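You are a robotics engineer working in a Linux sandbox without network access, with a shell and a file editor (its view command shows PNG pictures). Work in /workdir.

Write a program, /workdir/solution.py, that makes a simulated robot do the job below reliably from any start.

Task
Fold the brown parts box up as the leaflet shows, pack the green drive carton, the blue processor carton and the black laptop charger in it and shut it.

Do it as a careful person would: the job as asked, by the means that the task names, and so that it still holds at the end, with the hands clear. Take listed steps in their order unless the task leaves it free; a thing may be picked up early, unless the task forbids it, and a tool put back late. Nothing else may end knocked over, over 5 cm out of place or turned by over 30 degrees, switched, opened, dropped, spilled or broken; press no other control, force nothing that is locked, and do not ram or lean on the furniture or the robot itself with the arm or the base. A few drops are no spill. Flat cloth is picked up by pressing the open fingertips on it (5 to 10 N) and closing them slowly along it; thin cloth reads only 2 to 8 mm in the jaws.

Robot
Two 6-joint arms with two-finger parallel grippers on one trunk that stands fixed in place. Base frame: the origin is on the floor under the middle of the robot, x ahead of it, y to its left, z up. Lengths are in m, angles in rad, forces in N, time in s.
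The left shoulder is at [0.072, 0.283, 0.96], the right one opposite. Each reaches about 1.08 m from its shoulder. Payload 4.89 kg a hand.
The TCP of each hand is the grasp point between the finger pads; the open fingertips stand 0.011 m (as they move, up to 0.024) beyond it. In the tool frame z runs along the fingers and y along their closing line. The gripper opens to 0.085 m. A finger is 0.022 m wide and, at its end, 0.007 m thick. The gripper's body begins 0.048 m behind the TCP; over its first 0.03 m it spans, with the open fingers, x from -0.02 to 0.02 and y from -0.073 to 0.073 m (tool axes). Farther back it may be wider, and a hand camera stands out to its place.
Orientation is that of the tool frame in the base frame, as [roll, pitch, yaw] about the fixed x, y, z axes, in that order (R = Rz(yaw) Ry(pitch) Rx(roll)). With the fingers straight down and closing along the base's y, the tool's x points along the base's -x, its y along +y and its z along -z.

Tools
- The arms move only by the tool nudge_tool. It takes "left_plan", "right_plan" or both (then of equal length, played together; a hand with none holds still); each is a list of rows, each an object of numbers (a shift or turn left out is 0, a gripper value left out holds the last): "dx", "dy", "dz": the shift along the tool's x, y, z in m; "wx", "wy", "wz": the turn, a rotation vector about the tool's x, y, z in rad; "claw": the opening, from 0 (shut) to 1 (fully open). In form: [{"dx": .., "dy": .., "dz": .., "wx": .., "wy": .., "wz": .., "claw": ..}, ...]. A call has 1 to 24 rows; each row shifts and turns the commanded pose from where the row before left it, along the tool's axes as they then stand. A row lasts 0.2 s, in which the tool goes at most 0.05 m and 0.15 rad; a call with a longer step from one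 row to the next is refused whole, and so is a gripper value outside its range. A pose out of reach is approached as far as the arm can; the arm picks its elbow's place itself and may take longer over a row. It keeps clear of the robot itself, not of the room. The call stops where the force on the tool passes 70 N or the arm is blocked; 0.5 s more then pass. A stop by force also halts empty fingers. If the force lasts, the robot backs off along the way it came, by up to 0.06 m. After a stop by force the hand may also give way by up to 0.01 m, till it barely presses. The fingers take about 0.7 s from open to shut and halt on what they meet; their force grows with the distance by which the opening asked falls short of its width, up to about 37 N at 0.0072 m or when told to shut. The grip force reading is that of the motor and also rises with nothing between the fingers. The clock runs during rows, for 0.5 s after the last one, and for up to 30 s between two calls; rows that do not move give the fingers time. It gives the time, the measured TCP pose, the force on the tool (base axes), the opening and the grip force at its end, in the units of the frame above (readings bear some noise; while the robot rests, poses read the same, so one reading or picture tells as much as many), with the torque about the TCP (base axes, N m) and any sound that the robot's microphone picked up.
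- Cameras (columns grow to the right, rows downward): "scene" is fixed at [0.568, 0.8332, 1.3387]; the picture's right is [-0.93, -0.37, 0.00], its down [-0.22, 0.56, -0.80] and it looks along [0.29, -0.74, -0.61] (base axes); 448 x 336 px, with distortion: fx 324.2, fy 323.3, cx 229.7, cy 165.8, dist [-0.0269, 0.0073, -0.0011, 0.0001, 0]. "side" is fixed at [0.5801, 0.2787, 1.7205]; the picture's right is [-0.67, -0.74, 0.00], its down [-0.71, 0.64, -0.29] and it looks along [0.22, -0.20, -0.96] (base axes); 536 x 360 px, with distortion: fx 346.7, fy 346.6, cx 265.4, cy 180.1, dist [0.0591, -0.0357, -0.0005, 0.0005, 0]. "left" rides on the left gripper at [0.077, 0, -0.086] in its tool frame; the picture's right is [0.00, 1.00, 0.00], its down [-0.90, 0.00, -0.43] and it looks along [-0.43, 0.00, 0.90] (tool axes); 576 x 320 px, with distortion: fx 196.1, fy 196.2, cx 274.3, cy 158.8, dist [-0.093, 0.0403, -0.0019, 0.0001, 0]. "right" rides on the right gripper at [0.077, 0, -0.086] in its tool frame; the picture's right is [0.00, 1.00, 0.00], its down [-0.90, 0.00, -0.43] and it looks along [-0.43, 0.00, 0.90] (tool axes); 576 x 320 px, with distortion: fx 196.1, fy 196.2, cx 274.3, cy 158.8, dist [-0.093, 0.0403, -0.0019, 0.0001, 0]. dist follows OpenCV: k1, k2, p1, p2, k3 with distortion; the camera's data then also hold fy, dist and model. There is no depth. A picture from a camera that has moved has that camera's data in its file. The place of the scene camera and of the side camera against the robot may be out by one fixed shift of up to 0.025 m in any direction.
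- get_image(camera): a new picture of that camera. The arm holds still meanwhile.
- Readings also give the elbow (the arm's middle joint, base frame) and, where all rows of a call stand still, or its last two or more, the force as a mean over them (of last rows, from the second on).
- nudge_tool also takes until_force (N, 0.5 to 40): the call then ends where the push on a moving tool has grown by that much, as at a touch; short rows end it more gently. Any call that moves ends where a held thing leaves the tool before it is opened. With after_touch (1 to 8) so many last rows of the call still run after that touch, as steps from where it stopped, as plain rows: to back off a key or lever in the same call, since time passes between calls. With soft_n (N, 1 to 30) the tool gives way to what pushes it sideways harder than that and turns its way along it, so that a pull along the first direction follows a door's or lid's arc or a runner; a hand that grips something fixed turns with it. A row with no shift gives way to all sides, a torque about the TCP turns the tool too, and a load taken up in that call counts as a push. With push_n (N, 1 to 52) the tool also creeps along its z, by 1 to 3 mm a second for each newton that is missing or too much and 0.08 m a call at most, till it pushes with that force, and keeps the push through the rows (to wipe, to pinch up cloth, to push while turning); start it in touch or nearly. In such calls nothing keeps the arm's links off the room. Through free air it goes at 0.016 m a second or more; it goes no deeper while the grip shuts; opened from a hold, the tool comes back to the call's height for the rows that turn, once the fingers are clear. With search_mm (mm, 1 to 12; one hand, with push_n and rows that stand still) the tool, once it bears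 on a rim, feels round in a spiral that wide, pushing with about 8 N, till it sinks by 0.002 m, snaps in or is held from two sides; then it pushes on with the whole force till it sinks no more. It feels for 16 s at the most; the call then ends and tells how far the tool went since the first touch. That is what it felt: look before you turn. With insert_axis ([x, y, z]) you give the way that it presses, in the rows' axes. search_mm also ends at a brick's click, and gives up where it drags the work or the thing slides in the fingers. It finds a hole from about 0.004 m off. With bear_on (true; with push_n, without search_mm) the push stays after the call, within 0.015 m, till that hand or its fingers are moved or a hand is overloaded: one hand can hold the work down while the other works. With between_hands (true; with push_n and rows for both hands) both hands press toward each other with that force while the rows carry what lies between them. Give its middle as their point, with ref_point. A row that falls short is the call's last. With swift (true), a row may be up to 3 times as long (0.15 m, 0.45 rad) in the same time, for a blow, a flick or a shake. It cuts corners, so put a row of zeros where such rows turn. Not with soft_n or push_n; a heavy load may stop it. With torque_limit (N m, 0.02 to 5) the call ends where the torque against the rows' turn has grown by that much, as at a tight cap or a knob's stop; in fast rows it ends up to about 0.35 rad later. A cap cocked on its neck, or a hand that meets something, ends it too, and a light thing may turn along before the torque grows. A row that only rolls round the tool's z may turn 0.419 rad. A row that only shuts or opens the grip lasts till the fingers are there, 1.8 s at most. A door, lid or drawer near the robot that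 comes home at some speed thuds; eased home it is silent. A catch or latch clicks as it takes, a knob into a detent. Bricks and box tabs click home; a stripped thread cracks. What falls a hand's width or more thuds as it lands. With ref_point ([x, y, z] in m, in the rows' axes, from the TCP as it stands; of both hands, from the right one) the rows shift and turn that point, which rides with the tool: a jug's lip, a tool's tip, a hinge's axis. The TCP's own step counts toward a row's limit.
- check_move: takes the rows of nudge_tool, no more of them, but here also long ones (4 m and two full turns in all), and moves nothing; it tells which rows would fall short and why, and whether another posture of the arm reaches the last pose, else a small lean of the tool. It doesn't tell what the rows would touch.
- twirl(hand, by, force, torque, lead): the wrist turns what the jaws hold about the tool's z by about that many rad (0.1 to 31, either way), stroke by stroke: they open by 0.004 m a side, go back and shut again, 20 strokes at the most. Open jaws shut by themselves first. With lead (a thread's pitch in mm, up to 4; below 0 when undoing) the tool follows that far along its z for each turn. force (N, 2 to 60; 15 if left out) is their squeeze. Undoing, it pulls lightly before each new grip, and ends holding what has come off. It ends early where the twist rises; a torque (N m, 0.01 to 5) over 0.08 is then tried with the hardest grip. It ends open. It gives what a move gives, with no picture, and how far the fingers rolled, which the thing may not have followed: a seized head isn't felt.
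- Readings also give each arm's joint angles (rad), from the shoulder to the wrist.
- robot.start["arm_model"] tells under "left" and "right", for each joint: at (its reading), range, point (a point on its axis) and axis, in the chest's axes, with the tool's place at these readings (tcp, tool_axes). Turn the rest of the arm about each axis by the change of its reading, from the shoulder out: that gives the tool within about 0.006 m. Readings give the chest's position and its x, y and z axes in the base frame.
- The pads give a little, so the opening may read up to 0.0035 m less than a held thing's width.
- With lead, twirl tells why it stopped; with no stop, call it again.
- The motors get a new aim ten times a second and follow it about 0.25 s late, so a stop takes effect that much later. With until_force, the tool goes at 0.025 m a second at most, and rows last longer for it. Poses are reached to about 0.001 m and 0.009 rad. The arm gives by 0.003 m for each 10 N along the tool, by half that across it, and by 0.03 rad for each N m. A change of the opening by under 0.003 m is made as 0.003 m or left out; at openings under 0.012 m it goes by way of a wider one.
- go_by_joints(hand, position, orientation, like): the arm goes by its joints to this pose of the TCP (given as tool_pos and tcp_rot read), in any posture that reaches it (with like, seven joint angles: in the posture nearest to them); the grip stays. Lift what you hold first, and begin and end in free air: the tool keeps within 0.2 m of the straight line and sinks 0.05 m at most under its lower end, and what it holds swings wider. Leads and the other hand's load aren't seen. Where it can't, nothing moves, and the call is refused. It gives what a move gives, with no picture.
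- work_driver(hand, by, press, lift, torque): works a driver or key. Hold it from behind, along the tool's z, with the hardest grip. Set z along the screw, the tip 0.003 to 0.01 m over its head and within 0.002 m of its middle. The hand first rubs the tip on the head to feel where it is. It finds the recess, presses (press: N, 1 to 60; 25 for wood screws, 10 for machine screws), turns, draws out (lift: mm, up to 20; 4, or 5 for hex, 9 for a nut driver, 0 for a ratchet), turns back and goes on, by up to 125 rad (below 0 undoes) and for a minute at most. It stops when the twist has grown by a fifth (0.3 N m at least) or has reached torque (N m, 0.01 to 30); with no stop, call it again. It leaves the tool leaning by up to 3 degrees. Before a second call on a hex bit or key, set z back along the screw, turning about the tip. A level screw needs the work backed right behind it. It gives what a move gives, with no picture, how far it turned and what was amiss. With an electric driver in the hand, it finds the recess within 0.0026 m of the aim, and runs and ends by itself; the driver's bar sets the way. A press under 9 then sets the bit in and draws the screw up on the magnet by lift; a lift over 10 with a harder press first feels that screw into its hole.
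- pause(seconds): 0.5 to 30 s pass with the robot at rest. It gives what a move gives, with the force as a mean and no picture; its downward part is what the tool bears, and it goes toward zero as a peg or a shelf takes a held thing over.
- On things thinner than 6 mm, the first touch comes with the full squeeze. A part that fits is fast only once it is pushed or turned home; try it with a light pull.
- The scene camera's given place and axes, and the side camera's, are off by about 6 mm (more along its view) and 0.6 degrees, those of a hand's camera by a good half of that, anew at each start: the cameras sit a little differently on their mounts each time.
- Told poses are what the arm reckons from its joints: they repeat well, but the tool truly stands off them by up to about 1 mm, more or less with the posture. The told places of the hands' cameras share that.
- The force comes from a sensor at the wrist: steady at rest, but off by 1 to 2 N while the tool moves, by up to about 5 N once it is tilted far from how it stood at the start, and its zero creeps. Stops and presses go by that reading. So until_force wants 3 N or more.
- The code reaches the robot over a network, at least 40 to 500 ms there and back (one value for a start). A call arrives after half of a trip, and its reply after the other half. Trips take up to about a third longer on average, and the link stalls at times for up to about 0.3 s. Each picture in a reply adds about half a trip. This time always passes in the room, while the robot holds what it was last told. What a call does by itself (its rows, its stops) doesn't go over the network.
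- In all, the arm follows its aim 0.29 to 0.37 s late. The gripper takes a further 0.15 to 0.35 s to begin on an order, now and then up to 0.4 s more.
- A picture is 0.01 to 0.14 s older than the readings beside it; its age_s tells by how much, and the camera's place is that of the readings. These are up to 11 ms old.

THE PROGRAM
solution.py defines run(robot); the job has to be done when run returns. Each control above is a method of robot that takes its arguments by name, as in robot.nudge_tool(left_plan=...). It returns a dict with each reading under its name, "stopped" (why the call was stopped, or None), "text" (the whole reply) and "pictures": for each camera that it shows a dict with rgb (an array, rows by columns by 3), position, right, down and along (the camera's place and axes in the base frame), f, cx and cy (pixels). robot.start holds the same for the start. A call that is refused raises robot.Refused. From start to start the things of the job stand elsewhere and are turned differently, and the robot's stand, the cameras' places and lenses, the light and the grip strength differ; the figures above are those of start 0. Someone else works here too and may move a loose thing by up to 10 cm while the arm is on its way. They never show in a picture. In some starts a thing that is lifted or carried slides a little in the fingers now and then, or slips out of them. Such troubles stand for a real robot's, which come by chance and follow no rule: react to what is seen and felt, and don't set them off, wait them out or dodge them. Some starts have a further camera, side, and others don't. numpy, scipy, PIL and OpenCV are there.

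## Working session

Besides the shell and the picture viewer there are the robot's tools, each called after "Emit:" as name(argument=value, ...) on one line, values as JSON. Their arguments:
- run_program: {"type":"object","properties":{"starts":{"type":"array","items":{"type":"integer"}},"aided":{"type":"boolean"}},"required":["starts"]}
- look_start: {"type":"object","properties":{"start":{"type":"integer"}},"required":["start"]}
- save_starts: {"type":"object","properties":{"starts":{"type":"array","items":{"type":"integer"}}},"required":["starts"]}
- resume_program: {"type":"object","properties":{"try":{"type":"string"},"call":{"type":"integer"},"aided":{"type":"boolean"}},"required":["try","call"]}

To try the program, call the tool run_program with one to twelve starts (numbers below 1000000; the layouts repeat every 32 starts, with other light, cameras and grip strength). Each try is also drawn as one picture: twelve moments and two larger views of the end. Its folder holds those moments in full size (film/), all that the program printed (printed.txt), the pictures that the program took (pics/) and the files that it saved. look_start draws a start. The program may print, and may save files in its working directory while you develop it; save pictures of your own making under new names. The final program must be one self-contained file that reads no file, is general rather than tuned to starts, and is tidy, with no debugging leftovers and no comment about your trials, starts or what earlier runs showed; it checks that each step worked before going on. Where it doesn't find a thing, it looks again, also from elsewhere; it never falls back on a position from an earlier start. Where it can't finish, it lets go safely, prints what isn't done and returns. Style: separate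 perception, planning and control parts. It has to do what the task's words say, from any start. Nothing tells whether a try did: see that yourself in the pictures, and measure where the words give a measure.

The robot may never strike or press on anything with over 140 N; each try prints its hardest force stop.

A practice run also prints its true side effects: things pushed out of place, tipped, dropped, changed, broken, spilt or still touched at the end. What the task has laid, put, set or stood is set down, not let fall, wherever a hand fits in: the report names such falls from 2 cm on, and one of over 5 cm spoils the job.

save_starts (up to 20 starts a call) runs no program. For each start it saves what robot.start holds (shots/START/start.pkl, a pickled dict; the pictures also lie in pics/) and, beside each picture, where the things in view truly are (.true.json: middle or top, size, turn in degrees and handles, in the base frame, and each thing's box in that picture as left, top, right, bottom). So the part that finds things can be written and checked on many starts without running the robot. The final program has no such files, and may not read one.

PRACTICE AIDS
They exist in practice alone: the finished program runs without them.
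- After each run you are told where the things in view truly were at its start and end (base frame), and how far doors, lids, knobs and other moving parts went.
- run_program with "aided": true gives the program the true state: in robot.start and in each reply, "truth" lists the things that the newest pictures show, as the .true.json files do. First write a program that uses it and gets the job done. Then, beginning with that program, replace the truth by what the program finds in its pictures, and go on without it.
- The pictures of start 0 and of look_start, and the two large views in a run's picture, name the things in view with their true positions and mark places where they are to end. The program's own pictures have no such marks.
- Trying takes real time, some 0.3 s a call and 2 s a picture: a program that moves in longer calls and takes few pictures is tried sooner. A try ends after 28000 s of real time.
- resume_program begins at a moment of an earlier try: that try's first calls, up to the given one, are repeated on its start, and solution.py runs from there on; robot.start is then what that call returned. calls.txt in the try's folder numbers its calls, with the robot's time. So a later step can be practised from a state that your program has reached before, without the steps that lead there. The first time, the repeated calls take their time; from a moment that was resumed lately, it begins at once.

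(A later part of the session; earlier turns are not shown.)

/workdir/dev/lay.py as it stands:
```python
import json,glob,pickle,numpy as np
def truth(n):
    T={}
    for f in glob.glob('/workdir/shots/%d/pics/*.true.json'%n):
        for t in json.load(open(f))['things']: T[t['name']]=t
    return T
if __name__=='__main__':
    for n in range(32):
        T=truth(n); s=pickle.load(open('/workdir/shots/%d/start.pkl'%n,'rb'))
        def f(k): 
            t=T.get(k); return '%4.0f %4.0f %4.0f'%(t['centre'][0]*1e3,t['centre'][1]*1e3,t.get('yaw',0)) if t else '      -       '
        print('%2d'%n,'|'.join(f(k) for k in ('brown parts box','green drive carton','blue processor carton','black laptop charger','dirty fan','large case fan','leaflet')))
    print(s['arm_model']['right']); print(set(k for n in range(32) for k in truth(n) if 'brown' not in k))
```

```bash
cd /workdir && cat dev/src/4_*.py
```

```text
# ======================================================================================
# Control
# ======================================================================================

SIDES = ('left', 'right')
ROWS_A_CALL = 24
STIFFNESS = 2.5             # N per mm by which a pressing hand is commanded on


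class Hands:
    """Moves the two hands through waypoints, and reads their forces and cameras."""

    def __init__(self, robot, arms):
        self.robot, self.arms, self.reply = robot, arms, robot.start
        self.aim = {side: self.pose(side) for side in SIDES}
        self.zero = {side: np.zeros(3) for side in SIDES}
        self.mounts = {side: np.zeros(6) for side in SIDES}
        self.bearing = {}
        self.clicks = 0

    def pose(self, side):
        return (1000 * np.array(self.reply[side + '_tool_pos']),
                Rotation.from_euler('xyz', self.reply[side + '_tcp_rot']).as_matrix())

    def gap(self, side):
        return float(np.clip(1000 * self.reply[side + '_finger_gap'], 0, FULL_GAP))

    def way(self, side, frame):
        """Where the hand is, as a waypoint."""
        tcp, turn = self.pose(side)
        return Way(frame.local(tcp + tip_reach(self.gap(side)) * turn[:, 2]), frame.turn.T @ turn, self.gap(side))

    def force(self, side, frame):
        """The force on the hand since it last hovered."""
        return (np.array(self.reply[side + '_contact_force']) - self.zero[side]) @ frame.turn

    def look(self, side):
        picture = self.robot.get_image(camera=side)['pictures'][side]
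        return View(picture, self.mounts[side], *self.pose(side), self.gap(side))

    def wait(self, seconds):
        self.take(self.robot.pause(seconds=seconds))

    def take(self, reply):
        self.reply = reply
        self.clicks += sum(line.count('click') for line in reply['text'].splitlines() if 'heard' in line)

    def move(self, frame, left=None, right=None, step=40.0, settle=0, carrying=False, **options):
        """Takes the hands through waypoints, by at most `step` a row. Tells whether a touch ended it."""
        paths = {side: [ways] if isinstance(ways, Way) else list(ways)
                 for side, ways in zip(SIDES, (left, right)) if ways is not None}
        self.bearing = {side: spot for side, spot in self.bearing.items() if side not in paths}
        count = max(map(len, paths.values()))
        goals = [{side: (*tool_pose(frame, way), min((way.gap if way.asked is None else way.asked) / FULL_GAP, 1))
                  for side, way in zip(paths, (ways[min(i, len(ways) - 1)] for ways in paths.values()))}
                 for i in range(count)]
        goals += goals[-1:] * settle
        interruptions = 0
        while goals:
            goals = self.subdivide(goals, step)
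            batch, goals = goals[:ROWS_A_CALL], goals[ROWS_A_CALL:]
            self.take(self.robot.nudge_tool(**{side + '_plan': self.rows(side, batch) for side in paths}, **options))
            stopped = self.reply['stopped']
            for side in paths:
                self.aim[side] = self.pose(side) if stopped else batch[-1][side][:2]
            short = [side for side in paths if any(f'{side} hand out of reach' in key for key in self.reply)]
            if short and not self.nearly_there(short, batch[-1]):
                raise Setback(f'the {short[0]} hand cannot reach there')
            if not stopped:
                continue
            if 'left the tool' in stopped and carrying:
                raise Setback('the thing slipped out of the fingers')
            if 'left the tool' in stopped and interruptions < 4:
                row = re.search(r'row (\d+)', stopped)
                goals = batch[int(row.group(1)) - 1 if row else -1:] + goals
                interruptions += 1
            elif 'until_force' in options and 'as much as was asked' in stopped:
                return True
            else:
                raise Setback(stopped)
        return False

    def nearly_there(self, sides, goal):
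        for side in sides:
            self.aim[side] = self.pose(side)
        return all(np.linalg.norm(self.aim[side][0] - goal[side][0]) < 6 for side in sides)

    def subdivide(self, goals, step):
        """Puts poses between the goals, so that each is one row from the last."""
        last, poses, stops = dict(self.aim), [], []
        for before, goal in zip([last] + goals, goals):
            if any(np.trace(before[side][1].T @ goal[side][1]) < 2 for side in goal):
                stops.append({side: self.arms[side].halfway(before[side], goal[side]) for side in goal})
            stops.append(goal)
        for goal in stops:
            shift = {side: goal[side][0] - last[side][0] for side in goal}
            twist = {side: Rotation.from_matrix(last[side][1].T @ goal[side][1]).as_rotvec() for side in goal}
            count = int(np.ceil(max([1.0] + [np.linalg.norm(by) / step - 1e-6 for by in shift.values()]
                                    + [np.linalg.norm(by) / 0.14 - 1e-6 for by in twist.values()])))
            for share in np.arange(1, count + 1) / count:
                poses.append({side: (last[side][0] + share * shift[side],
                                     last[side][1] @ Rotation.from_rotvec(share * twist[side]).as_matrix(), goal[side][2])
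                              for side in goal})
            last.update(goal)
        return poses

    def rows(self, side, poses):
        (tcp, turn), rows = self.aim[side], []
        for pose in poses:
            values = [*turn.T @ (pose[side][0] - tcp) / 1000,
                      *Rotation.from_matrix(turn.T @ pose[side][1]).as_rotvec(), pose[side][2]]
            rows.append({key: round(float(value), 7)
                         for key, value in zip(('dx', 'dy', 'dz', 'wx', 'wy', 'wz', 'claw'), values)})
            tcp, turn = pose[side][:2]
        return rows

    def hover(self, frame, left=None, right=None, step=40.0):
        """Goes to rest in free air; there the commanded pose and the force's zero are read anew."""
        self.move(frame, left, right, step, settle=2)
        for side, ways in zip(SIDES, (left, right)):
            if ways is not None:
                self.aim[side] = self.pose(side)
                self.zero[side] = np.array(self.reply[side + '_contact_force'])

    def press(self, side, frame, way, direction, force, travel):
        """Shifts the hand from `way` along `direction` till it presses with `force`. Gives the shift."""
        shift = 0.0
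        for _ in range(4):
            missing = force + self.force(side, frame) @ direction
            wanted = float(np.clip(shift + missing / STIFFNESS, -travel, travel))
            if abs(missing) < 0.7 + 0.1 * force or wanted == shift:
                break
            shift = wanted
            self.move(frame, **{side: way.moved(shift * direction)}, step=2)
        return shift

    def hold(self, side, frame, spot, turn, force):
        """Bears down on a spot with the shut fingers, and stays so while the other hand works."""
        if self.bearing.get(side) == spot and self.force(side, frame)[2] > 0.6 * force:
            return
        way = Way(np.array(spot, float), turn)
        self.rise(side, frame, way.tip[2] + 90)
        self.move(frame, **{side: way.moved(100 * UP)})
        self.hover(frame, **{side: way.moved(15 * UP)}, step=15)
        self.move(frame, **{side: way}, step=8)
        eased = [way.moved(-by * X) for by in (0, 0, 0, 0, 0, 1.3, 2.7, 4, 4, 4, 4)]
        self.move(frame, **{side: eased}, push_n=force, bear_on=True, insert_axis=[float(v) for v in turn.T @ -UP])
        if self.force(side, frame)[2] < 0.6 * force or abs(self.way(side, frame).tip[2] - way.tip[2] + 3) > 9:
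            raise Setback("the hand doesn't bear on the box")
        self.bearing[side] = spot

    def rise(self, side, frame, height, opening=None):
        """Goes straight up to this height if the hand is lower, or at least to above the walls."""
        way = self.way(side, frame).asking(opening)
        if way.tip[2] < height - 12:
            self.aim[side] = self.pose(side)
            bears = side in self.bearing
            try:
                self.hover(frame, **{side: way.at_height(height + 16 * bears)}, step=10 if bears else 40)
            except Setback:
                if self.way(side, frame).tip[2] < 95:
                    raise

    def draw_out(self, side, frame):
        """Draws a low, slanting hand back, as it may be under something."""
        way = self.way(side, frame)
        if way.turn[2, 2] > -0.7 and way.tip[2] < 100 and way.turn[0, 2] > 0.6:
            self.aim[side] = self.pose(side)
            self.move(frame, **{side: way.moved(-50 * X)}, step=10)

    def release(self, side, frame):
        """Opens fingers that grip something by a little."""
        if self.gap(side) > 2 and self.reply[side + '_finger_force'] > 3:
            self.aim[side] = self.pose(side)
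            self.move(frame, **{side: self.way(side, frame).asking(self.gap(side) + 12)}, settle=3)
```

```bash
cd /workdir && sed -n 1,330p dev/src/5_job.py
```

```text
# ======================================================================================
# The job
# ======================================================================================

TRIES = 3
PACKING_TRIES = 6
SAFE_HEIGHT = 125.0
LOOKOUTS = {'left': Way([0, 200, 220], attitude(-90), FULL_GAP), 'right': Way([0, -110, 200], attitude(90), FULL_GAP)}
BENCH_LOOKOUTS = [Way([x, y, 240], attitude(yaw), FULL_GAP)
                  for x, y, yaw in ((130, 110, 90), (90, 150, 0), (130, 260, 90), (150, 190, 45))]
TRAY_LOOKOUTS = [Way([x, y, z], attitude(yaw), FULL_GAP)
                 for x, y, z, yaw in ((60, -90, 230, 0), (20, -20, 230, 0), (50, -110, 160, 0), (0, 10, 230, 90))]
FALL_LOOKOUTS = [Way([x, y, 150], attitude(yaw), FULL_GAP) for x, y, yaw in (
    (55, -85, 0), (55, 75, 0), (-85, 45, 90), (85, 45, 90), (-20, -40, 0), (-20, 60, -90), (-60, 100, 0), (-100, -40, 0))]
PARKED = {'left': Way([0, 340, 220], attitude(-90)), 'right': Way([-10, -280, 220], attitude(90))}


class Job:
    def __init__(self, robot):
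        chest = np.array(robot.start['chest position'])
        self.arms = {side: Arm(robot.start['arm_model'][side], chest) for side in SIDES}
        self.hands = Hands(robot, self.arms)
        self.bench = self.box = self.clearance = self.packing_place = None
        self.bends, self.things = {}, {}
        self.packed, self.tumbled = set(), set()
        self.astray = None          # about where the thing being packed is, if it doesn't lie flat on the bench

    def steps(self):
        return [
            ('find the flat box', self.survey),
            ("slide it to the bench's edge", self.slide_blank),
            ('fold up the near side wall', partial(self.fold_side, 'near side', NEAR)),
            ('fold up the far side wall', partial(self.fold_side, 'far side', FAR)),
            ('fold in the far back ear', partial(self.fold_ear, 'far back ear', FAR, 1)),
            ('fold in the near back ear', partial(self.fold_ear, 'near back ear', NEAR, 1)),
            ('fold in the far front ear', partial(self.fold_ear, 'far front ear', FAR, -1)),
            ('fold in the near front ear', partial(self.fold_ear, 'near front ear', NEAR, -1)),
            ('raise the front wall', self.raise_front),
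            ('roll the front wall over the ears', self.roll_front),
            ("lock the front wall's tabs", self.lock_front),
            ('draw the tray toward the things', self.shift_tray),
            ('raise the back wall', self.raise_back),
            ("fold the lid's near wing", partial(self.fold_lid_edge, wing_crease('near wing', NEAR), 160)),
            ("fold the lid's far wing", partial(self.fold_lid_edge, wing_crease('far wing', FAR), 160)),
            ("fold the lid's flap", partial(self.fold_lid_edge, flap_crease(), 185)),
            ('set the tray level again', self.level_tray),
            *[(f'pack the {thing.name}', partial(self.pack, thing)) for thing in THINGS],
            ('push the box fully onto the bench', self.push_in),
            ('shut the lid', self.shut),
        ]

    def attempt(self, step):
        tries = PACKING_TRIES if getattr(step, 'func', None) == self.pack else TRIES
        for number in range(tries):
            try:
                if number and self.bends:
                    self.inspect(*SIDES)
                return step()
            except Setback as setback:
                if number == tries - 1:
                    raise
                print(f'Trying again, as {setback}.')
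                self.let_go()

    def let_go(self):
        """Eases the grips and lifts the hands clear."""
        frame = self.box or Frame(0.0, 0.0, BENCH_HEIGHT, 0.0)
        for side in SIDES:
            with suppress(Setback):
                self.hands.release(side, frame)
                self.hands.draw_out(side, frame)
                self.hands.rise(side, frame, SAFE_HEIGHT)

    # ---- Looking ----

    def look_from(self, frame, **ways):
        self.hands.hover(frame, **ways)
        return [self.hands.look(side) for side in ways]

    def survey(self):
        level = Frame(0.0, 0.0, BENCH_HEIGHT, 0.0)
        wide = []
        for x, y, z in ((640, 90, 290), (560, 30, 340), (660, 170, 360)):
            wide = self.look_from(level, left=Way([x, y + 240, z], attitude(), FULL_GAP),
                                  right=Way([x, y - 240, z], attitude(), FULL_GAP))
            with suppress(Setback):
                self.bench = find_bench(wide, BENCH_HEIGHT)
                self.box = find_blank(wide, self.bench).frame
                break
        else:
            raise Setback("the bench and the flat box aren't in view")
        close = self.look_from(self.bench, left=Way([170, 560, 240], attitude(-90), FULL_GAP),
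                               right=Way([130, 100, 240], attitude(90), FULL_GAP))
        self.box = calibrate([(self.box, wide), (find_blank(close, self.bench).frame, close)], self.hands.mounts)[-1]
        self.bench = fit_bench(wide + close, self.bench)
        self.spot_things(wide + close)
        self.clearance = Clearance(wide + close, self.bench, self.box, self.things)
        self.packing_place = packing_place(self.clearance, self.bench)

    def refind_blank(self, views):
        """Tells by how far the flat blank is off where it was thought to be."""
        fit = fit_box(views, self.box, {})
        if support(fit) < 0.6:
            fit = find_blank(views, self.bench)
        error, self.box = self.box.place_of(fit.frame), fit.frame
        return np.linalg.norm(error)

    def inspect(self, *sides, bent=None):
        """Finds the box's place anew, and checks that the hinges in `bent` are bent at least about so."""
        bent = bent or {}
        for side in sides:
            self.hands.rise(side, self.box, 170 if 'back' in self.bends else SAFE_HEIGHT)
        views = self.look_from(self.box, **{side: LOOKOUTS[side] for side in sides})
        fit = find_box(views, self.box, {**self.bends, **bent})
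        self.box = fit.frame
        for name, bend in bent.items():
            if not looks_bent(views, self.box, {**fit.bends, name: bend}, name):
                raise Setback(f"the {name} hasn't stayed folded")
        self.bends.update(bent, **{name: fit.bends[name] for name in ('floor', 'back', 'lid') if name in fit.bends})

    def find(self, views, thing, area, x_span, y_span):
        return find_thing(views, thing, area, x_span, y_span, print_up=thing not in self.tumbled)

    def spot_things(self, views):
        """Notes the things that these views show on the bench, and gives them."""
        seen = {thing: self.find(views, thing, self.bench, (0, 460), (0, 700))
                for thing in THINGS if thing not in self.packed}
        seen = {thing: frame for thing, frame in seen.items() if frame and not (self.bends and in_tray(self.box, frame))}
        self.things.update(seen)
        return seen

    def tour(self, frame, lookouts):
        """The right camera's view from each of these lookouts that is within reach."""
        self.hands.rise('right', self.bench, 100)
        for way in lookouts:
            if self.arms['right'].leeway(self.bench, frame, [way]) > 0:
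                yield self.look_from(frame, right=way)[0]

    def locate(self, thing):
        """Finds the thing on the bench, after laying it there again if it has gone astray."""
        if self.astray is not None:
            self.recover(thing)
        elif not any(thing in self.spot_things([view]) for view in self.tour(self.bench, BENCH_LOOKOUTS)):
            self.astray = self.things.get(thing, self.box).origin
            raise Setback(f"the {thing.name} isn't in view")

    def still_there(self, thing, frame, way):
        """Looks at the thing from a waypoint over it, and corrects its place. Tells whether that was near."""
        last = self.things[thing]
        for aside in (0, -55):
            views = self.look_from(frame, right=way.moved(aside * way.turn[:, 0] + abs(aside) / 2 * UP))
            seen = self.find(views, thing, last, (-140, 140), (-140, 140))
            if seen:
                self.things[thing] = seen
                x, y, yaw = last.place_of(seen)
                return np.hypot(x, y) < 8 and abs(wrap(yaw, thing.period)) < 10
        self.locate(thing)
        return False

    def examine(self, thing):
        """The pose of the middle of the thing that has gone astray, from views all round it."""
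        for x, y, _ in (self.astray, self.box.origin, self.bench.world([130, 120, 0])):
            area = Frame(x, y, self.bench.z, self.bench.yaw)
            views = list(itertools.islice(self.tour(area, FALL_LOOKOUTS), 4))
            middle = find_fallen(views, thing, area, self.box) if len(views) > 1 else None
            if middle:
                return middle
        self.astray = None
        raise Setback(f"the {thing.name} isn't in view")

    # ---- Sliding the blank ----

    def slide_blank(self):
        goal = folding_place(self.clearance, self.bench)
        for _ in range(14):
            start = self.bench.place_of(self.box)
            x, y, yaw = self.bench.child(*goal).place_of(self.box)
            if abs(x) < 6 and abs(y) < 12 and abs(yaw) < 4 and abs(x + 160 * np.radians(yaw)) < 8:
                break
            stops = plan_slide(self.clearance, start, goal)
            self.drag(stops[:max(2, np.argmax(np.append(abs(stops[:, 2] - start[2]) > 42, True)))])
        else:
            raise Setback("the blank doesn't follow the fingers")
        self.inspect(*SIDES)

    def drag(self, stops):
        """Presses two fingertips on the blank and takes it through the stops."""
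        hands, bench = self.hands, self.bench
        paths = plan_drag(self.arms, bench, stops)

        def at(index, z, gap=0.0):
            return {side: path[index].at_height(z)._replace(gap=gap) for side, path in paths.items()}

        if self.refind_blank(self.look_from(bench, **at(0, 110, FULL_GAP))) > 12:
            return
        hands.hover(bench, **at(0, 60))
        hands.hover(bench, **at(0, 40))
        if not hands.move(bench, **at(0, -15), step=5, until_force=4):
            raise Setback("the fingers don't find the blank")
        hands.move(bench, **at(0, -2), step=3)
        if min(hands.force(side, bench)[2] for side in SIDES) < 5:
            raise Setback("the fingers don't bear on the blank")
        felt = hands.way('left', bench).tip[2] - CARD
        hands.move(bench, **{side: [way.at_height(felt - 2) for way in path] for side, path in paths.items()}, step=6)
        hands.move(bench, **at(-1, 30), step=10)
        self.box = bench.child(*stops[-1], z=felt)
        self.bench = bench.child(0, 0, z=felt)
        self.refind_blank(self.look_from(bench, **at(-1, 150, FULL_GAP)))

    # ---- Folding ----

    def bite(self, crease, z, force):
        """Sets the left fingertip against a flat panel's edge.

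        Gives the crease as felt and the depth of the bite, which is None if the panel stands up already.
        """
        hands, box = self.hands, self.box
        first = crease.at_edge(0, 5, z)
        hands.move(box, left=[crease.beside(z + 1.5), crease.at_edge(0, 0, z + 1), first], step=3)
        depth = 5 + hands.press('left', box, first, -crease.out, force, 9)
        if hands.force('left', box) @ crease.out < 0.4 * force:
            return crease, None
        felt = (hands.way('left', box).tip - crease.at_edge(0, 0, z).tip) @ crease.out
        return crease._replace(hinge=crease.hinge + felt * crease.out), depth + felt

    def prise(self, crease):
        """On the bench there is no getting under an edge, so friction lifts the panel till it keeps a set."""
        hands, box = self.hands, self.box
        for force in (16, 18, 21):
            felt, depth = self.bite(crease, -2.5, force)
            if depth is None:
                return crease, None
            hands.move(box, left=[felt.at_edge(angle, depth + angle / 25, -2.5 * max(1 - angle / 20, 0))
                                  for angle in np.linspace(0, 38, 7)[1:]])
            lifted = hands.force('left', box) @ crease.out > 4
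            hands.move(box, left=[felt.beside(25).moved(3 * crease.out), felt.beside(1.5)])
            if lifted:
                return felt, depth
        raise Setback(f'the {crease.name} slips off the fingertip')

    def bend(self, crease):
        """The left fingertip bends a flat panel over, while the right hand holds the box down."""
        hands, box, out = self.hands, self.box, crease.out
        overhangs = out[0] < 0
        hands.rise('left', box, 100)
        hands.hover(box, left=[crease.beside(100), crease.beside(-10 if overhangs else 5)])
        if overhangs:
            start, low = 0, -10
            crease, depth = self.bite(crease, low - 1, 12)
        else:
            start, low = 12, 1 - crease.length * np.sin(np.radians(12))
            crease, depth = self.prise(crease)
            hands.move(box, left=crease.at_edge(start, 5, low - 1), step=4)
        hands.move(box, left=[crease.at_edge(angle, 5, low) for angle in np.linspace(start, 65, 12)])
        if depth is not None and hands.force('left', box) @ out < 1.5:
            raise Setback(f'the {crease.name} slipped off the fingertip')
        aim = crease.over + 3
        hands.move(box, left=[crease.on_face(angle) for angle in np.linspace(80, aim, 10)], step=6)
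        for _ in range(3):
            missing = crease.over - crease.bend_at(hands.way('left', box).tip)
            if missing < 1:
                break
            aim += 1.6 * missing
            hands.move(box, left=crease.on_face(aim), step=3)
        hands.wait(15)
        clear = crease.on_face(85).moved(22 * out)
        hands.move(box, left=[crease.on_face(angle) for angle in (125, 105, 85)] + [clear, clear.moved(45 * UP)], step=12)
        self.inspect('left', bent={crease.name: crease.rest})

    def hold_floor(self, side):
        if side == 'right':
            self.hands.hold('right', self.box, (0, -50, 7), attitude(0, 30, -90), 45)
        else:
            self.hands.hold('left', self.box, (-10, 35, 7), attitude(0, 30, 90), 35)

    def hold_tray(self):
        self.hands.hold('right', self.box, (0, -5, 8), attitude(90, 22, -90), 35)

    def fold_side(self, name, side):
        self.hold_floor('right')
        self.bend(side_crease(name, side))

    def fold_ear(self, name, side, end):
        """Sweeps the ear round and pinches it against its side wall, from where it springs back square."""
        hands = self.hands
        if end > 0:
            hand, turn, pinch = 'left', attitude(-90), 12
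            self.hold_floor('right')
        else:
            if 'right' in hands.bearing:
                self.inspect('right')
            leans = [attitude(90, lean, -110) for lean in (10, 15, 20, 25, 30)]
            turn = self.arms['right'].first_within_reach(self.bench, self.box, leans, lambda at: ear_ways(side, -1, at)[0])
            hand, pinch = 'right', 15
            self.hold_floor('left')
        inward, outward = ear_ways(side, end, turn)
        hands.hover(self.box, **{hand: [inward[0].at_height(SAFE_HEIGHT), inward[0]]})
        hands.move(self.box, **{hand: inward}, step=12, settle=1)
        hands.move(self.box, **{hand: inward[-1].asking(pinch)}, settle=4)
        hands.move(self.box, **{hand: [inward[-1]] * 3 + outward}, step=12)
        self.inspect(hand, bent={name: 88})

    def raise_front(self):
        """The level right hand takes the front wall's overhanging end and swings it up."""
        hands, box = self.hands, self.box
        self.hold_floor('left')
        tipping = [Way([-70, -166, 130], attitude(), 25), Way([-90, -166, 130], about(Y, -45) @ attitude(-45), 25),
                   Way([-110, -166, 70], LEVEL, 25)]
        hands.hover(box, right=tipping + [front_grip(0, 0, 25, -106)])
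        hands.move(box, right=front_grip(0, 0, 25), step=10)
        hands.move(box, right=front_grip(0, 0, 5.5), settle=4)
        hands.move(box, right=[front_grip(front, 4, 5.5) for front in np.linspace(0, 90, 14)[1:]]
                   + [front_grip(90, top, 5.5) for top in np.linspace(4, 40, 6)[1:]])
        hands.wait(5)
        hands.move(box, right=[front_grip(90 - 40 * share, 40 - 22 * share, 5.5) for share in np.linspace(0, 1, 8)[1:]])
        hands.move(box, right=[front_grip(50, 18, 24)] * 6 + [front_grip(50, 18, 24, -102)], step=15)
        hands.hover(box, right=[Way([-106, -150, 150], about(Y, -60) @ attitude()), Way([0, -175, 150], attitude())])
        self.inspect('right', bent={'front': 51, 'top': 13})

    def roll_front(self):
        hands, box = self.hands, self.box
        self.hold_floor('left')
        inward, outward = roll_ways()
        hands.hover(box, right=[inward[0].at_height(160), inward[0]])
        hands.move(box, right=inward, step=9)
        if hands.force('right', box)[2] < 3:
            raise Setback("the front wall doesn't bear against the fingertip")
        hands.wait(5)
```

```bash
cd /workdir && sed -n 331,640p dev/src/5_job.py
```

```text
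        hands.move(box, right=outward, step=12)
        self.inspect('right', bent={'front': 52, 'top': 57, 'inner': 10})

    def lock_front(self):
        """The fingers close on both layers of the front wall like pliers, and rock till the tabs click in."""
        hands, box = self.hands, self.box
        self.hold_floor('left')
        wide, clicks = pliers_way(-23), hands.clicks
        hands.hover(box, right=[wide.moved([0, -70, 100]), wide.moved([0, -70, 55])])
        hands.move(box, right=[wide.moved([0, -65, 0]), wide.moved([0, -35, 3])], step=10)
        hands.move(box, right=[wide.moved([0, -15, 2]), wide], step=6, settle=2)
        for slopes in ((-23, 0), (0, 25), (25, 50), (50, 70)):
            hands.move(box, right=[pliers_way(slope) for slope in np.linspace(*slopes, 5)[1:]], settle=1)
        hands.move(box, right=front_pinch(-12).moved(2 * Y).asking(28), settle=2)
        hands.move(box, right=front_pinch(-12), settle=4)
        for stroke in range(28):
            hands.move(box, right=front_pinch((-6, 0, 6, 0)[stroke % 4], 20 - stroke / 4).asking(7.5), settle=3)
            if hands.clicks >= clicks + 2:
                break
        hands.move(box, right=front_pinch().asking(7.5), settle=1)
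        hands.move(box, right=front_pinch().asking(30), settle=3)
        hands.move(box, right=front_pinch(z=120).asking(30), step=15)
        if hands.clicks < clicks + 2:
            raise Setback("the tabs haven't clicked in")
        self.bends.update(top=80, inner=99)
        self.inspect('right', bent={'front': 90})

    def pinch_front(self, side, way):
        self.hands.hover(self.box, **{side: way.drawn_back(88).asking(35)})
        self.hands.move(self.box, **{side: way.asking(35)}, step=15)
        self.hands.move(self.box, **{side: way}, settle=3)
        if not 6 < self.hands.gap(side) < 14:
            raise Setback("the front wall isn't between the fingers")

    def unpinch_front(self, side, way):
        self.hands.move(self.box, **{side: way.asking(30)}, settle=3)
        self.hands.move(self.box, **{side: way.drawn_back(88).asking(30)}, step=20)

    def shift_tray(self):
        if self.hands.bearing:
            self.inspect(*self.hands.bearing)
        goal = self.bench.child(*self.packing_place)
        if np.any(abs(goal.place_of(self.box)) > (6, 20, 4)):
            way = front_pinch(z=22).moved(-Y)
            self.pinch_front('right', way)
            self.hands.move(goal, right=way, step=6, settle=2)
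            self.box = goal
            self.unpinch_front('right', way)
            self.inspect(*SIDES)
        if np.any(abs(goal.place_of(self.box)) > (8, 25, 6)):
            raise Setback("the tray didn't follow the fingers")

    def raise_back(self):
        """A slanting fingertip hooks under the back wall's overhanging end and swings it up."""
        self.shift_tray()
        hands, box = self.hands, self.box
        self.hold_tray()
        outside = back_hook(0).moved([-35, 0, -4])
        hands.hover(box, left=[outside.at_height(130), outside])
        if hands.move(box, left=[back_hook(0).moved(-4 * UP)] + [back_hook(angle) for angle in np.linspace(0, 84, 14)],
                      step=5, until_force=25):
            raise Setback('the back wall jams')
        hands.wait(5)
        hands.move(box, left=[back_hook(angle) for angle in np.linspace(84, 20, 8)[1:]])
        hands.move(box, left=[back_hook(20).moved(-25 * X), back_hook(20).moved(-55 * X)._replace(turn=attitude(10, 35, 190))],
                   step=12)
        self.inspect('left', bent={'back': 35})

    def fold_lid_edge(self, crease, hold_y):
        """The right fingertip presses the lid flat on the bench; the empty tray tips up meanwhile."""
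        spot = (0, hold_y, 7)
        leans = [attitude(toward + 90, lean, toward) for lean, toward in ((30, -90), (30, -110), (35, -120), (42, -125))]
        turn = self.arms['right'].first_within_reach(self.bench, self.box, leans, lambda at: [Way(np.add(spot, 100 * UP), at)])
        self.hands.hold('right', self.box, spot, turn, 45)
        self.bend(crease)

    def level_tray(self):
        """Takes the tray by its front wall and lowers it, if it has stayed tipped."""
        self.inspect(*SIDES)
        if self.bends['floor'] > 5:
            ways = [tipped(front_pinch(z=30).moved(-Y), tilt) for tilt in np.linspace(self.bends['floor'], 0, 12)]
            self.hands.hover(self.box, left=Way([0, 100, 220], attitude()), right=PARKED['right'])
            self.pinch_front('left', ways[0])
            self.hands.move(self.box, left=ways)
            self.unpinch_front('left', ways[-1])
            self.hands.rise('left', self.box, 200)
            self.inspect(*SIDES)
        if self.bends['floor'] > 5:
            raise Setback('the tray is still tipped')

    # ---- Packing ----

    def obstacles(self, thing):
        return ([(frame, other.corners) for other, frame in self.things.items() if other != thing]
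                + [(self.box, corners) for corners in TRAY_OBSTACLES])

    def solids(self, thing):
        ground = slab(rectangle(0, 600, 0, 900), -50) + CARD * UP
        return ([(frame, slab(other.corners, other.height)) for other, frame in self.things.items() if other != thing]
                + [(self.box, block) for block in TRAY_WALLS + [OPEN_LID]] + [(self.bench, ground)])

    def pack(self, thing):
        self.hands.hover(self.box, left=PARKED['left'])
        self.locate(thing)
        for _ in range(8):
            grasp = plan_grasp(self.arms['right'], self.bench, thing, self.things[thing], self.obstacles(thing))
            if grasp is None:
                self.fetch(thing)
            elif self.still_there(thing, grasp.frame, Way(np.array([0, 0, 85]), attitude(), grasp.gap)):
                return self.transfer(thing, grasp)
        raise Setback(f'the {thing.name} cannot be had')

    def fetch(self, thing):
        """Draws the thing to where it can be grasped."""
        hands, bench = self.hands, self.bench
        plan = plan_fetch(self.arms['right'], bench, self.box, thing, self.things[thing], self.obstacles(thing))
        if plan is None:
            raise Setback(f'the {thing.name} is hemmed in')
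        goal, turn = plan

        def top():
            return Way(bench.local(self.things[thing].world(thing.height * UP)), turn)

        hands.move(bench, right=Way(np.array([140, 150, 170]), turn))
        if self.still_there(thing, bench, top().moved(70 * UP)):
            self.draw(top(), bench.local(goal.origin))
            hands.move(bench, right=Way(np.array([140, 150, 170]), turn))
            self.locate(thing)

    def draw(self, top, goal):
        """Sets a fingertip on a thing's top and draws it over to a place in the bench's frame."""
        hands, bench = self.hands, self.bench
        hands.hover(bench, right=[top.moved(70 * UP), top.moved(30 * UP)])
        touched = hands.move(bench, right=top.moved(-8 * UP), step=5, until_force=3)
        way = hands.way('right', bench)
        if touched and way.tip[2] < top.tip[2] + 14:
            way = way.moved(hands.press('right', bench, way, -UP, 7, 6) * -UP)
            hands.move(bench, right=top._replace(tip=goal).at_height(way.tip[2]), step=8)
        hands.rise('right', bench, top.tip[2] + 75)

    def transfer(self, thing, grasp):
        """Takes the thing to its berth in the tray, and looks whether it lies well there."""
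        frame, berth = self.things[thing], berth_of(thing, self.box)
        source = frame.child(0, 0, round(frame.place_of(grasp.frame)[2] / 90) * 90)
        self.grip(thing, source, grasp.gap)
        self.deliver(thing, [source, self.box.child(20, -60, 90), berth], source)
        for view in self.tour(self.box, TRAY_LOOKOUTS):
            seen = self.find([view], thing, berth, (-68, 68), (-68, 68))
            if seen and well_packed(thing, self.box, seen):
                self.things[thing], self.astray = seen, None
                return self.packed.add(thing)
        raise Setback(f"the {thing.name} doesn't lie well in the tray")

    def deliver(self, thing, route, retreat):
        """Lifts the held thing, carries it along the route and sets it down at its end, or else at `retreat`."""
        held = self.hands.way('right', self.bench)._replace(gap=thing.grip, asked=holding(thing).asked)
        try:
            self.hands.move(self.bench, right=held.moved(50 * UP), step=20, carrying=True)
            self.carry(thing, *route)
            self.set_down(thing, route[-1])
        except Setback:
            if self.holds(thing):
                self.hands.rise('right', self.bench, thing.grip_height + CARRY_HEIGHT + 10, holding(thing).asked)
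                self.carry(thing, retreat)
                self.set_down(thing, retreat)
            raise
        finally:
            self.astray = self.hands.pose('right')[0]

    def holds(self, thing):
        return thing.grip - thing.squeeze + 0.9 < self.hands.gap('right') < thing.grip + 2.5

    def grip(self, thing, spot, gap):
        hands, way = self.hands, holding(thing).asking(gap)
        above = way.at_height(thing.height + 42)
        hands.hover(spot, right=[way.at_height(thing.height + 65), above])
        if not hands.move(spot, right=way, step=5, until_force=4):
            hands.move(spot, right=holding(thing), settle=4)
            if self.holds(thing):
                return
            hands.move(spot, right=way, settle=3)
        hands.move(spot, right=above, step=12)
        raise Setback(f"the fingers don't get round the {thing.name}")

    def carry(self, thing, *spots):
        """Takes the held thing over these spots, one after the other."""
        ways = [holding(thing)._replace(tip=self.bench.local(spot.origin), turn=attitude(spot.yaw - self.bench.yaw))
                .at_height(thing.grip_height + CARRY_HEIGHT) for spot in spots]
        self.hands.move(self.bench, right=ways, step=25, carrying=True)

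    def set_down(self, thing, spot):
        hands, way = self.hands, holding(thing)._replace(turn=attitude(0, thing.slant, -90))
        hands.hover(spot, right=way.at_height(thing.grip_height + CARRY_HEIGHT))
        if not self.holds(thing):
            raise Setback(f'the {thing.name} has left the fingers')
        hands.move(spot, right=way.at_height(1), step=5, until_force=3, carrying=True)
        way = way.at_height(hands.way('right', spot).tip[2]).asking(thing.grip + (7 if in_tray(self.box, spot) else 20))
        if way.tip[2] > thing.grip_height + 13 and in_tray(self.box, spot):
            raise Setback(f"the {thing.name} doesn't go down")
        hands.move(spot, right=way, settle=3)
        hands.move(spot, right=way.drawn_back(85), step=12)

    def recover(self, thing):
        """Gets a thing that has fallen, or lies badly in the tray, to lie flat on the bench."""
        bench, arm = self.bench, self.arms['right']
        self.tumbled.add(thing)
        for _ in range(5):
            middle = self.examine(thing)
            self.astray = middle.origin
            low = bench.local(middle.origin)[2] < thing.height / 2 + 9
            if low and abs(middle.turn[2, 2]) > 0.975 and not in_tray(self.box, middle):
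                self.things[thing], self.astray = level_under(middle, bench), None
                return
            rescue = plan_rescue(arm, bench, thing, middle, self.solids(thing))
            if rescue:
                turned, grasp = rescue
                spot = free_spot(arm, bench, self.box, turned, self.obstacles(thing))
                self.grip(turned, grasp.frame, grasp.gap)
                self.deliver(turned, [level_under(grasp.frame, bench), spot], spot)
            else:
                self.loosen(thing, middle)
        raise Setback(f"the {thing.name} won't lie flat")

    def loosen(self, thing, middle):
        """Draws a thing that cannot be grasped a little way off the tray's walls."""
        top = self.bench.local(middle.origin + min(thing.size / 2 / np.maximum(abs(middle.turn[2]), 0.01)) * UP)
        inward = self.bench.local(self.box.origin) - top
        inward *= [1, 1, 0] / max(np.hypot(*inward[:2]), 1)
        self.draw(Way(top, attitude(45)), top + inward * (25 if in_tray(self.box, middle) else -35))

    # ---- Shutting ----

    def push_in(self):
        """Both open fingertips push the near side wall till the box no longer hangs over the edge."""
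        hands, bench = self.hands, self.bench
        x, y, _ = bench.place_of(self.box)
        way = Way(np.array([-HALF_WIDTH - CARD / 2 - FLANK, 0, 14]), attitude(), FULL_GAP)
        outside = way.moved(-14 * X)
        hands.hover(self.box, right=[outside.at_height(SAFE_HEIGHT), outside.at_height(70)])
        hands.move(self.box, right=outside, step=15)
        goal = bench.child(max(x, HALF_WIDTH + 14), y)
        hands.move(goal, right=way, step=5, settle=1)
        self.box = goal
        hands.move(goal, right=[outside, outside.at_height(SAFE_HEIGHT)], step=20)
        self.inspect(*SIDES)
        if bench.place_of(self.box)[0] < HALF_WIDTH + 4:
            raise Setback("the box didn't follow the fingers")

    def shut(self):
        """The left finger swings the lid over; the right one first steadies the box and then tucks the flap in."""
        hands, box = self.hands, self.box
        swing, lower, tuck, home = shutting_ways()
        hands.hold('right', box, (0, -83, 54), attitude(90, 30, -90), 20)
        behind = swing[0].moved(25 * Y)
        hands.hover(box, left=[behind.at_height(220), behind])
        self.bends.update(back=55, lid=25)
        if hands.move(box, left=swing, step=8, until_force=9):
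            raise Setback("the lid's wings catch on the walls")
        aside = hands.way('right', box).moved([0, -25, 16])
        hands.aim['right'] = hands.pose('right')
        hands.hover(box, right=[aside.moved(25 * Y), aside, tuck[0].moved(-28 * Y)], step=8)
        hands.move(box, right=tuck[0], step=5)
        if hands.move(box, left=lower, right=tuck, step=4, until_force=12):
            raise Setback("the lid's flap catches on the front wall")
        hands.move(box, right=[aside, aside.moved([0, -20, 60])], step=12)
        hands.move(box, left=home, step=4)
        hands.press('left', box, home[-1], -UP, 8, 12)
        if hands.force('left', box)[2] < 4 or hands.way('left', box).tip[2] > home[-1].tip[2] + 4:
            raise Setback("the lid doesn't go down")
        hands.wait(15)
        hands.move(box, left=home[-1].moved(8 * UP), step=1.5)
        self.bends.update(back=88, lid=91)
        self.inspect(*SIDES)
        if self.bends['back'] + self.bends['lid'] < 173:
            raise Setback("the lid has sprung open again")


def run(robot):
    job = Job(robot)
    steps = job.steps()
    for number, (_, step) in enumerate(steps):
        try:
            job.attempt(step)
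        except (Setback, robot.Refused) as setback:
            job.let_go()
            print(f'Stopped, as {setback}. Not done: ' + '; '.join(title for title, _ in steps[number:]) + '.')
            return
    print('The box is folded, packed and shut.')
```

```bash
cd /workdir && cat dev/spy.py && cat tmp/s10.py && cat dev/off.py && ls runs/046_start1 && tail -30 runs/046_start1/log.txt | cut -c1-220
```

```text
# ======== DEV ONLY ========
import sys, json, time, traceback
ABBR={'left side':'Ls','right side':'Rs','left front ear':'Lfe','right front ear':'Rfe','left back ear':'Lbe','right back ear':'Rbe','front wall':'fw','wall top':'wt','inner wall':'iw','back wall':'bw','lid':'lid','lid flap':'flap','left lid wing':'Lw','right lid wing':'Rw'}
def LOG(*a):
    with open('log.txt','a') as o: print(*a,file=o)
def V(v,n=1): return '['+' '.join('%.*f'%(n,a) for a in v)+']'
class Spy:
    def __init__(s,robot,n0=0):
        s.robot=robot; s.start=robot.start; s.Refused=robot.Refused; s.n=n0; s.T={}; s.last={}; s.job=None; s.see(robot.start); s.clock=0
    def see(s,r):
        s.now={t['name'].replace('brown parts box ',''):t for t in r.get('truth',[])}; s.T.update(s.now)
    def where(s):
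        f=sys._getframe(2)
        while f and not (f.f_locals.get('self') is s.job and s.job is not None): f=f.f_back
        return '%s:%d'%(f.f_code.co_name,f.f_lineno-JOB0) if f else ''
    def ch(s,k,v,tol):
        v=np.array(v,float)
        if k in s.last and np.all(np.abs(v-s.last[k])<tol): return False
        s.last[k]=v; return True
    def __getattr__(s,name):
        def call(**kw):
            r=getattr(s.robot,name)(**kw); s.n+=1; s.see(r); out=[]
            B=s.job.box or Frame(0,0,740.,0)
            if 'left_tool_pos' in r:
                s.clock=r['clock']
                for h in SIDES:
                    g=r[h+'_finger_gap']*1e3; R=Rotation.from_euler('xyz',r[h+'_tcp_rot']).as_matrix()
                    tip=B.local(1000*np.array(r[h+'_tool_pos'])+R[:,2]*tip_reach(min(max(g,0),85))); F=(np.array(r[h+'_contact_force'])-s.job.hands.zero[h])@B.turn
                    if s.ch(h,list(tip)+list(F/2)+[g],1.5 if h+'_plan' in kw else 4): out.append(h[0].upper()+V(tip)+(V(F) if np.linalg.norm(F)>1.2 else '')+('g%.1f'%g if g>.5 else '')+('/%.0fN'%r[h+'_finger_force'] if g>.5 and r[h+'_finger_force']>3 else ''))
            out+=['%s=%.0f'%(v,s.now[k]['now']) for k,v in ABBR.items() if k in s.now and s.ch(k,[s.now[k]['now']],1.5)]
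            b=s.now.get('brown parts box')
            if b is not None:
                v=list(B.local(np.array(b['centre'])*1000))+[wrap(b['yaw']-B.yaw),b['tilt']]
                if s.ch('box',v,1.3): out.append('box'+V(v,0))
            for t in THINGS:
                b=s.now.get(t.name)
                if b is not None and s.ch(t.name,list(np.array(b['centre'])*1000)+[b['yaw'],b['tilt']],3): out.append(t.colour+V(list(B.local(np.array(b['centre'])*1000))+[wrap(b['yaw']-B.yaw),b['tilt']],0))
            extra=[l[:150] for l in r['text'].split('\n') if not l.startswith(('left_','right_','chest','left joints','right joints','clock','taken','hardest press','stops so far','left mean','right mean'))] if name!='get_image' else [kw['camera']+' pic']
            if out or (extra and name!='get_image') or name=='pause': LOG('#%d %s'%(s.n,s.where()),' '.join(out),' '.join(extra).replace('the force on the tool changed by as much as was asked; the commanded pose now l','touch ')[:90])
            return r
        return call
JOB0=Job.__init__.__code__.co_firstlineno
def state_of(job):
    return dict(bench=list(job.bench or []),box=list(job.box or []),bends=dict(job.bends),mounts={k:list(v) for k,v in job.hands.mounts.items()},pp=list(job.packing_place) if job.packing_place is not None else None,packed={t.colour:list(f) for t,f in job.things.items()},bearing=job.hands.bearing,zero={k:list(v) for k,v in job.hands.zero.items()})
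def restore(job,st):
    job.bench=Frame(*st['bench']); job.box=Frame(*st['box']); job.bends=st['bends']; job.bends.update({k:v for k,v in {'top':80,'inner':99}.items() if st['k']>10}); job.bends.update({k:88 for k in job.bends if 'ear' in k}); job.packing_place=np.array(st['pp'])
    for k,v in st['mounts'].items(): job.hands.mounts[k][:]=v
    job.packed={t for i,t in enumerate(THINGS) if st['k']>17+i}
    job.things={t:Frame(*st['packed'][t.colour]) for t in THINGS if t.colour in st['packed']}
    job.hands.bearing={k:tuple(v) for k,v in st['bearing'].items()}; job.hands.zero={k:np.array(v) for k,v in st['zero'].items()}
_looks=looks_bent; _fit=fit_box; _cal=calibrate; _look=Hands.look
def looks_bent(views,frame,bends,name):
    sc=np.array([card_cover(views,frame,{**bends,name:a}) for a in np.arange(bends[name]+15,-8,-15)]); ok=_looks(views,frame,bends,name)
    LOG('   looks',name,'%.0f'%bends[name],'OK' if ok else 'NO',V(sc-sc[:3].max(),0)); return ok or LENIENT
def fit_box(views,frame,bends,loose=()):
    t=time.process_time(); f=_fit(views,frame,bends,loose); b=SPY.T.get('brown parts box')
    LOG('   fit moved',V(frame.place_of(f.frame)),'true',V(f.frame.place_of(Frame(b['centre'][0]*1e3,b['centre'][1]*1e3,740,b['yaw']))) if b else '','sup %.2f'%support(f),' '.join('%s=%.0f'%(''.join(w[0] for w in k.split()) if ' ' in k else k,v) for k,v in f.bends.items() if k in loose),'%.1fs'%(time.process_time()-t))
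    FITS.append(dict(n=SPY.n,views=[v.n for v in views],frame=list(frame),bends=dict(bends),mounts=[list(v.mount) for v in views],truth={k:(t.get('now'),t.get('centre'),t.get('yaw')) for k,t in SPY.T.items()}))
    json.dump(FITS,open('fits.json','w'))
    return f
def calibrate(groups,mounts):
    t=time.process_time(); fr=_cal(groups,mounts); b=SPY.T.get('brown parts box')
    LOG('   calib',*[V(list(m[:3])+list(np.degrees(m[3:])),2) for m in mounts.values()],'true',V(fr[-1].place_of(Frame(b['centre'][0]*1e3,b['centre'][1]*1e3,740,b['yaw']))) if b else '','%.1fs'%(time.process_time()-t)); return fr
def look(self,side):
    v=_look(self,side); v.n=SPY.n; LOOKS[SPY.n]=dict(side=side,tcp=list(self.pose(side)[0]),turn=self.pose(side)[1].tolist(),gap=self.gap(side),mount=list(v.mount),box=list(SPY.job.box or []),bench=list(SPY.job.bench or []),truth={t.colour:[*SPY.T[t.name]['centre'],SPY.T[t.name]['yaw'],SPY.T[t.name]['tilt']] for t in THINGS if t.name in SPY.T}); json.dump(LOOKS,open('looks.json','w')); return v
Hands.look=look
_find=find_thing; _fitt=fit_thing; QS=[]
def fit_thing(*a):
    r=_fitt(*a); QS.append(r[0]); return r
def find_thing(views,thing,area,xs,ys,**k):
    QS.clear(); t=time.process_time(); f=_find(views,thing,area,xs,ys,**k); b=SPY.T.get(thing.name); e=''
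    if f and b: e=f.place_of(Frame(b['centre'][0]*1e3,b['centre'][1]*1e3,740,b['yaw'])); e[2]=wrap(e[2],thing.period); e=V(e)
    LOG('   find',thing.colour,'q',V(QS,2),e if f else 'NONE'); return f
_fallen=find_fallen; FALLS=[]
def find_fallen(views,thing,area,box):
    t=time.process_time(); f=_fallen(views,thing,area,box); b=SPY.T.get(thing.name)
    FALLS.append(dict(views=[v.n for v in views],thing=THINGS.index(thing),area=list(area),box=list(box),truth=b)); json.dump(FALLS,open('falls.json','w'))
    LOG('   fallen',thing.colour,len(views),'NONE' if f is None else V(box.local(f.origin),0)+' tilt %.0f'%np.degrees(np.arccos(abs(f.turn[2,2]))),'true',V(box.local(np.array(b['centre'])*1e3),0)+' tilt %s'%b['tilt'] if b else '','%.1fs'%(time.process_time()-t)); return f
FITS=[]; LOOKS={}
_print=print
def print(*a,**k):
    _print(*a,**k)
    if not k: LOG('!!',*a)
def run(robot):
    global SPY
    SPY=spy=Spy(robot,RESUME['n'] if RESUME else 0); job=spy.job=Job(spy); steps=job.steps(); states={}
    if RESUME: restore(job,RESUME)
    for k,(title,step) in enumerate(steps):
        if k<(RESUME['k'] if RESUME else 0): continue
        states[k]=dict(state_of(job),n=spy.n,k=k); json.dump(states,open('states.json','w'))
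        if k>=UNTIL: break
        LOG('== %d %s (t=%.0f) bench %s box %s'%(k,title,spy.clock,V(job.bench or []),V(job.box or [])))
        try: job.attempt(step)
        except (Setback,robot.Refused) as e:
            print('STOPPED at',k,title,':',e); job.let_go(); return
        except Exception:
            LOG(traceback.format_exc()); raise
    LOG('== end t=%.0f'%spy.clock,' '.join('%s=%.0f'%(v,spy.T[k]['now']) for k,v in ABBR.items() if k in spy.T))
exec(open('dev/off.py').read())
import pickle
st=pickle.load(open('shots/13/start.pkl','rb')); arm=Arm(st['arm_model']['right'],np.array(st['chest position']))
for d,idx in (('044_start13',(0,2)),('043_start7',(0,3,25,26,-3))):
  V=load_views(d); F=json.load(open('runs/'+d+'/falls.json'))
  for i in idx:
    f=F[i]; T=THINGS[f['thing']]; box=Frame(*f['box']); p=find_fallen([V[n] for n in f['views']],T,Frame(*f['area']),box)
    bench=Frame(*json.load(open('runs/'+d+'/states.json'))['17']['bench'])
    ground = slab(rectangle(0, 600, 0, 900), -50) + CARD * UP
    solids=[(box, block) for block in TRAY_WALLS + [OPEN_LID]] + [(bench, ground)]+[(berth_of(o,box).child(0,0,o.grip_yaw),slab(o.corners,o.height)) for o in THINGS[:f['thing']]]
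    t=time.process_time(); r=plan_rescue(arm,bench,T,p,solids)
    print(d,i,T.colour,r and (r[0].grip,round(r[0].height),round(r[0].grip_height),r[0].slant,box.local(r[1].frame.world(r[0].grip_height*UP)).round(),r[1].frame.turn[:,2].round(2),r[1].gap),'%.1fs'%(time.process_time()-t))
import sys,json,glob,time; sys.path.insert(0,'/workdir/dev')
from lay import truth
exec(''.join(open(f).read() for f in sorted(glob.glob('/workdir/dev/src/*.py'))))
np.set_printoptions(precision=1,suppress=True,linewidth=200)
class Lazy(dict):
    def __getitem__(s,n): return dict.__getitem__(s,n)()
    def items(s): return ((n,s[n]) for n in s)
def load_views(d,mounts=None):
    d=d if '/' in d else 'runs/'+d
    L=json.load(open(d+'/looks.json')); out=Lazy()
    fs=[f[:-4] for f in sorted(glob.glob(d+'/pics/*.png'),key=lambda f:(int(f.split('/')[-1].split('_')[0]),f)) if '/000_' not in f][-len(L):]
    def one(n,l,p):
        assert p.endswith(l['side']); c=json.load(open(p+'.json')); c['rgb']=cv2.imread(p+'.png')[:,:,::-1].copy()
        v=View(c,mounts[l['side']] if mounts else np.array(l['mount']),np.array(l['tcp']),np.array(l['turn']),l['gap']); v.side=l['side']; v.n=int(n); return v
    for (n,l),p in zip(L.items(),fs): out[int(n)]=partial(one,n,l,p)
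    return out
def classes(v):
    im=np.zeros(v.shape+(3,),np.uint8)+60
    for k,c in dict(bench=(255,255,255),card=(40,120,200),green=(0,255,0),blue=(255,0,0)).items(): im[v.colours[k]]=c
    im[v.free<.5]=(90,0,90); return im
def raw(v): return v.picture['rgb'][:,:,::-1].copy()
def sheet(ims,cols,sc=1,name='tmp/a.png'):
    ims=[cv2.resize(i,None,fx=sc,fy=sc,interpolation=cv2.INTER_AREA if sc<1 else cv2.INTER_CUBIC) for i in ims]
    while len(ims)%cols: ims.append(ims[0]*0)
    cv2.imwrite(name,np.vstack([np.hstack(ims[i:i+cols]) for i in range(0,len(ims),cols)]))
calls.txt
film
film.png
fits.json
log.txt
looks.json
pics
printed.txt
solution.py
states.json
   find black q [0.92] [0.6 -0.2 -0.6]
!! Trying again, as the black laptop charger is hemmed in.
#281 look_from:58 L[-0.7 200.0 219.8]g84.8 R[-0.4 -109.3 200.4]g85.1 
   fit moved [-0.0 0.1 0.1] true [-0.8 -0.5 -0.0] sup 0.96 ns=91 fs=91 front=87 back=34 nw=90 fw=87 0.5s
   fit moved [0.6 -0.7 0.2] true [-1.5 0.3 -0.1] sup 0.66 floor=6 ns=92 fs=93 front=128 back=40 nw=89 fw=116 1.3s
#284 pack:412 L[0.2 340.3 219.1][-0.2 -1.1 0.8] 
#285 look_from:58 R[77.5 -211.2 238.7]g85.1 
   find black q [0.93 0.00] [0.6 -0.2 -0.1]
!! Trying again, as the black laptop charger is hemmed in.
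#287 look_from:58 L[-0.1 199.4 220.7]g85.1 R[0.2 -110.3 200.2]g85.1 
   fit moved [-0.2 -0.0 -0.1] true [-0.6 -0.5 0.1] sup 0.95 ns=91 fs=91 front=87 back=34 nw=90 fw=87 0.4s
   fit moved [-0.0 -0.4 -0.3] true [-0.8 -0.1 0.3] sup 0.41 floor=5 ns=93 fs=92 front=127 back=42 nw=97 fw=97 1.3s
#290 pack:412 L[0.5 340.3 219.8] 
#291 look_from:58 R[76.6 -210.8 239.8]g85.1 
   find black q [0.92 0.00] [0.6 -0.2 -0.1]
!! Trying again, as the black laptop charger is hemmed in.
#293 look_from:58 L[-0.8 199.5 220.1]g85.1 R[0.6 -109.5 199.7]g85.1 
   fit moved [0.2 0.1 0.1] true [-0.8 -0.6 0.0] sup 0.97 ns=91 fs=91 front=87 back=34 nw=90 fw=87 0.5s
   fit moved [0.9 -0.8 0.2] true [-1.5 0.3 -0.1] sup 0.68 floor=5 ns=92 fs=93 front=118 back=38 nw=90 fw=87 1.2s
#296 pack:412 L[1.0 339.9 220.0] 
#297 look_from:58 R[76.6 -211.1 239.8]g85.1 
   find black q [0.92 0.19] [0.6 -0.2 -0.1]
!! Trying again, as the black laptop charger is hemmed in.
#299 look_from:58 L[-0.1 200.0 219.3]g84.8 R[-1.0 -110.8 200.1]g85.1 
   fit moved [-0.2 0.1 0.0] true [-0.7 -0.7 0.0] sup 0.95 ns=91 fs=91 front=86 back=34 nw=91 fw=87 0.4s
   fit moved [0.5 -1.1 0.1] true [-1.3 0.6 -0.1] sup 0.63 floor=7 ns=93 fs=94 front=127 back=40 nw=90 fw=116 1.3s
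#302 pack:412 L[0.1 340.0 220.1] 
#303 look_from:58 R[77.2 -211.0 239.9]g85.1 
   find black q [0.92] [0.6 -0.2 -0.1]
!! STOPPED at 19 pack the black laptop charger : the black laptop charger is hemmed in
```

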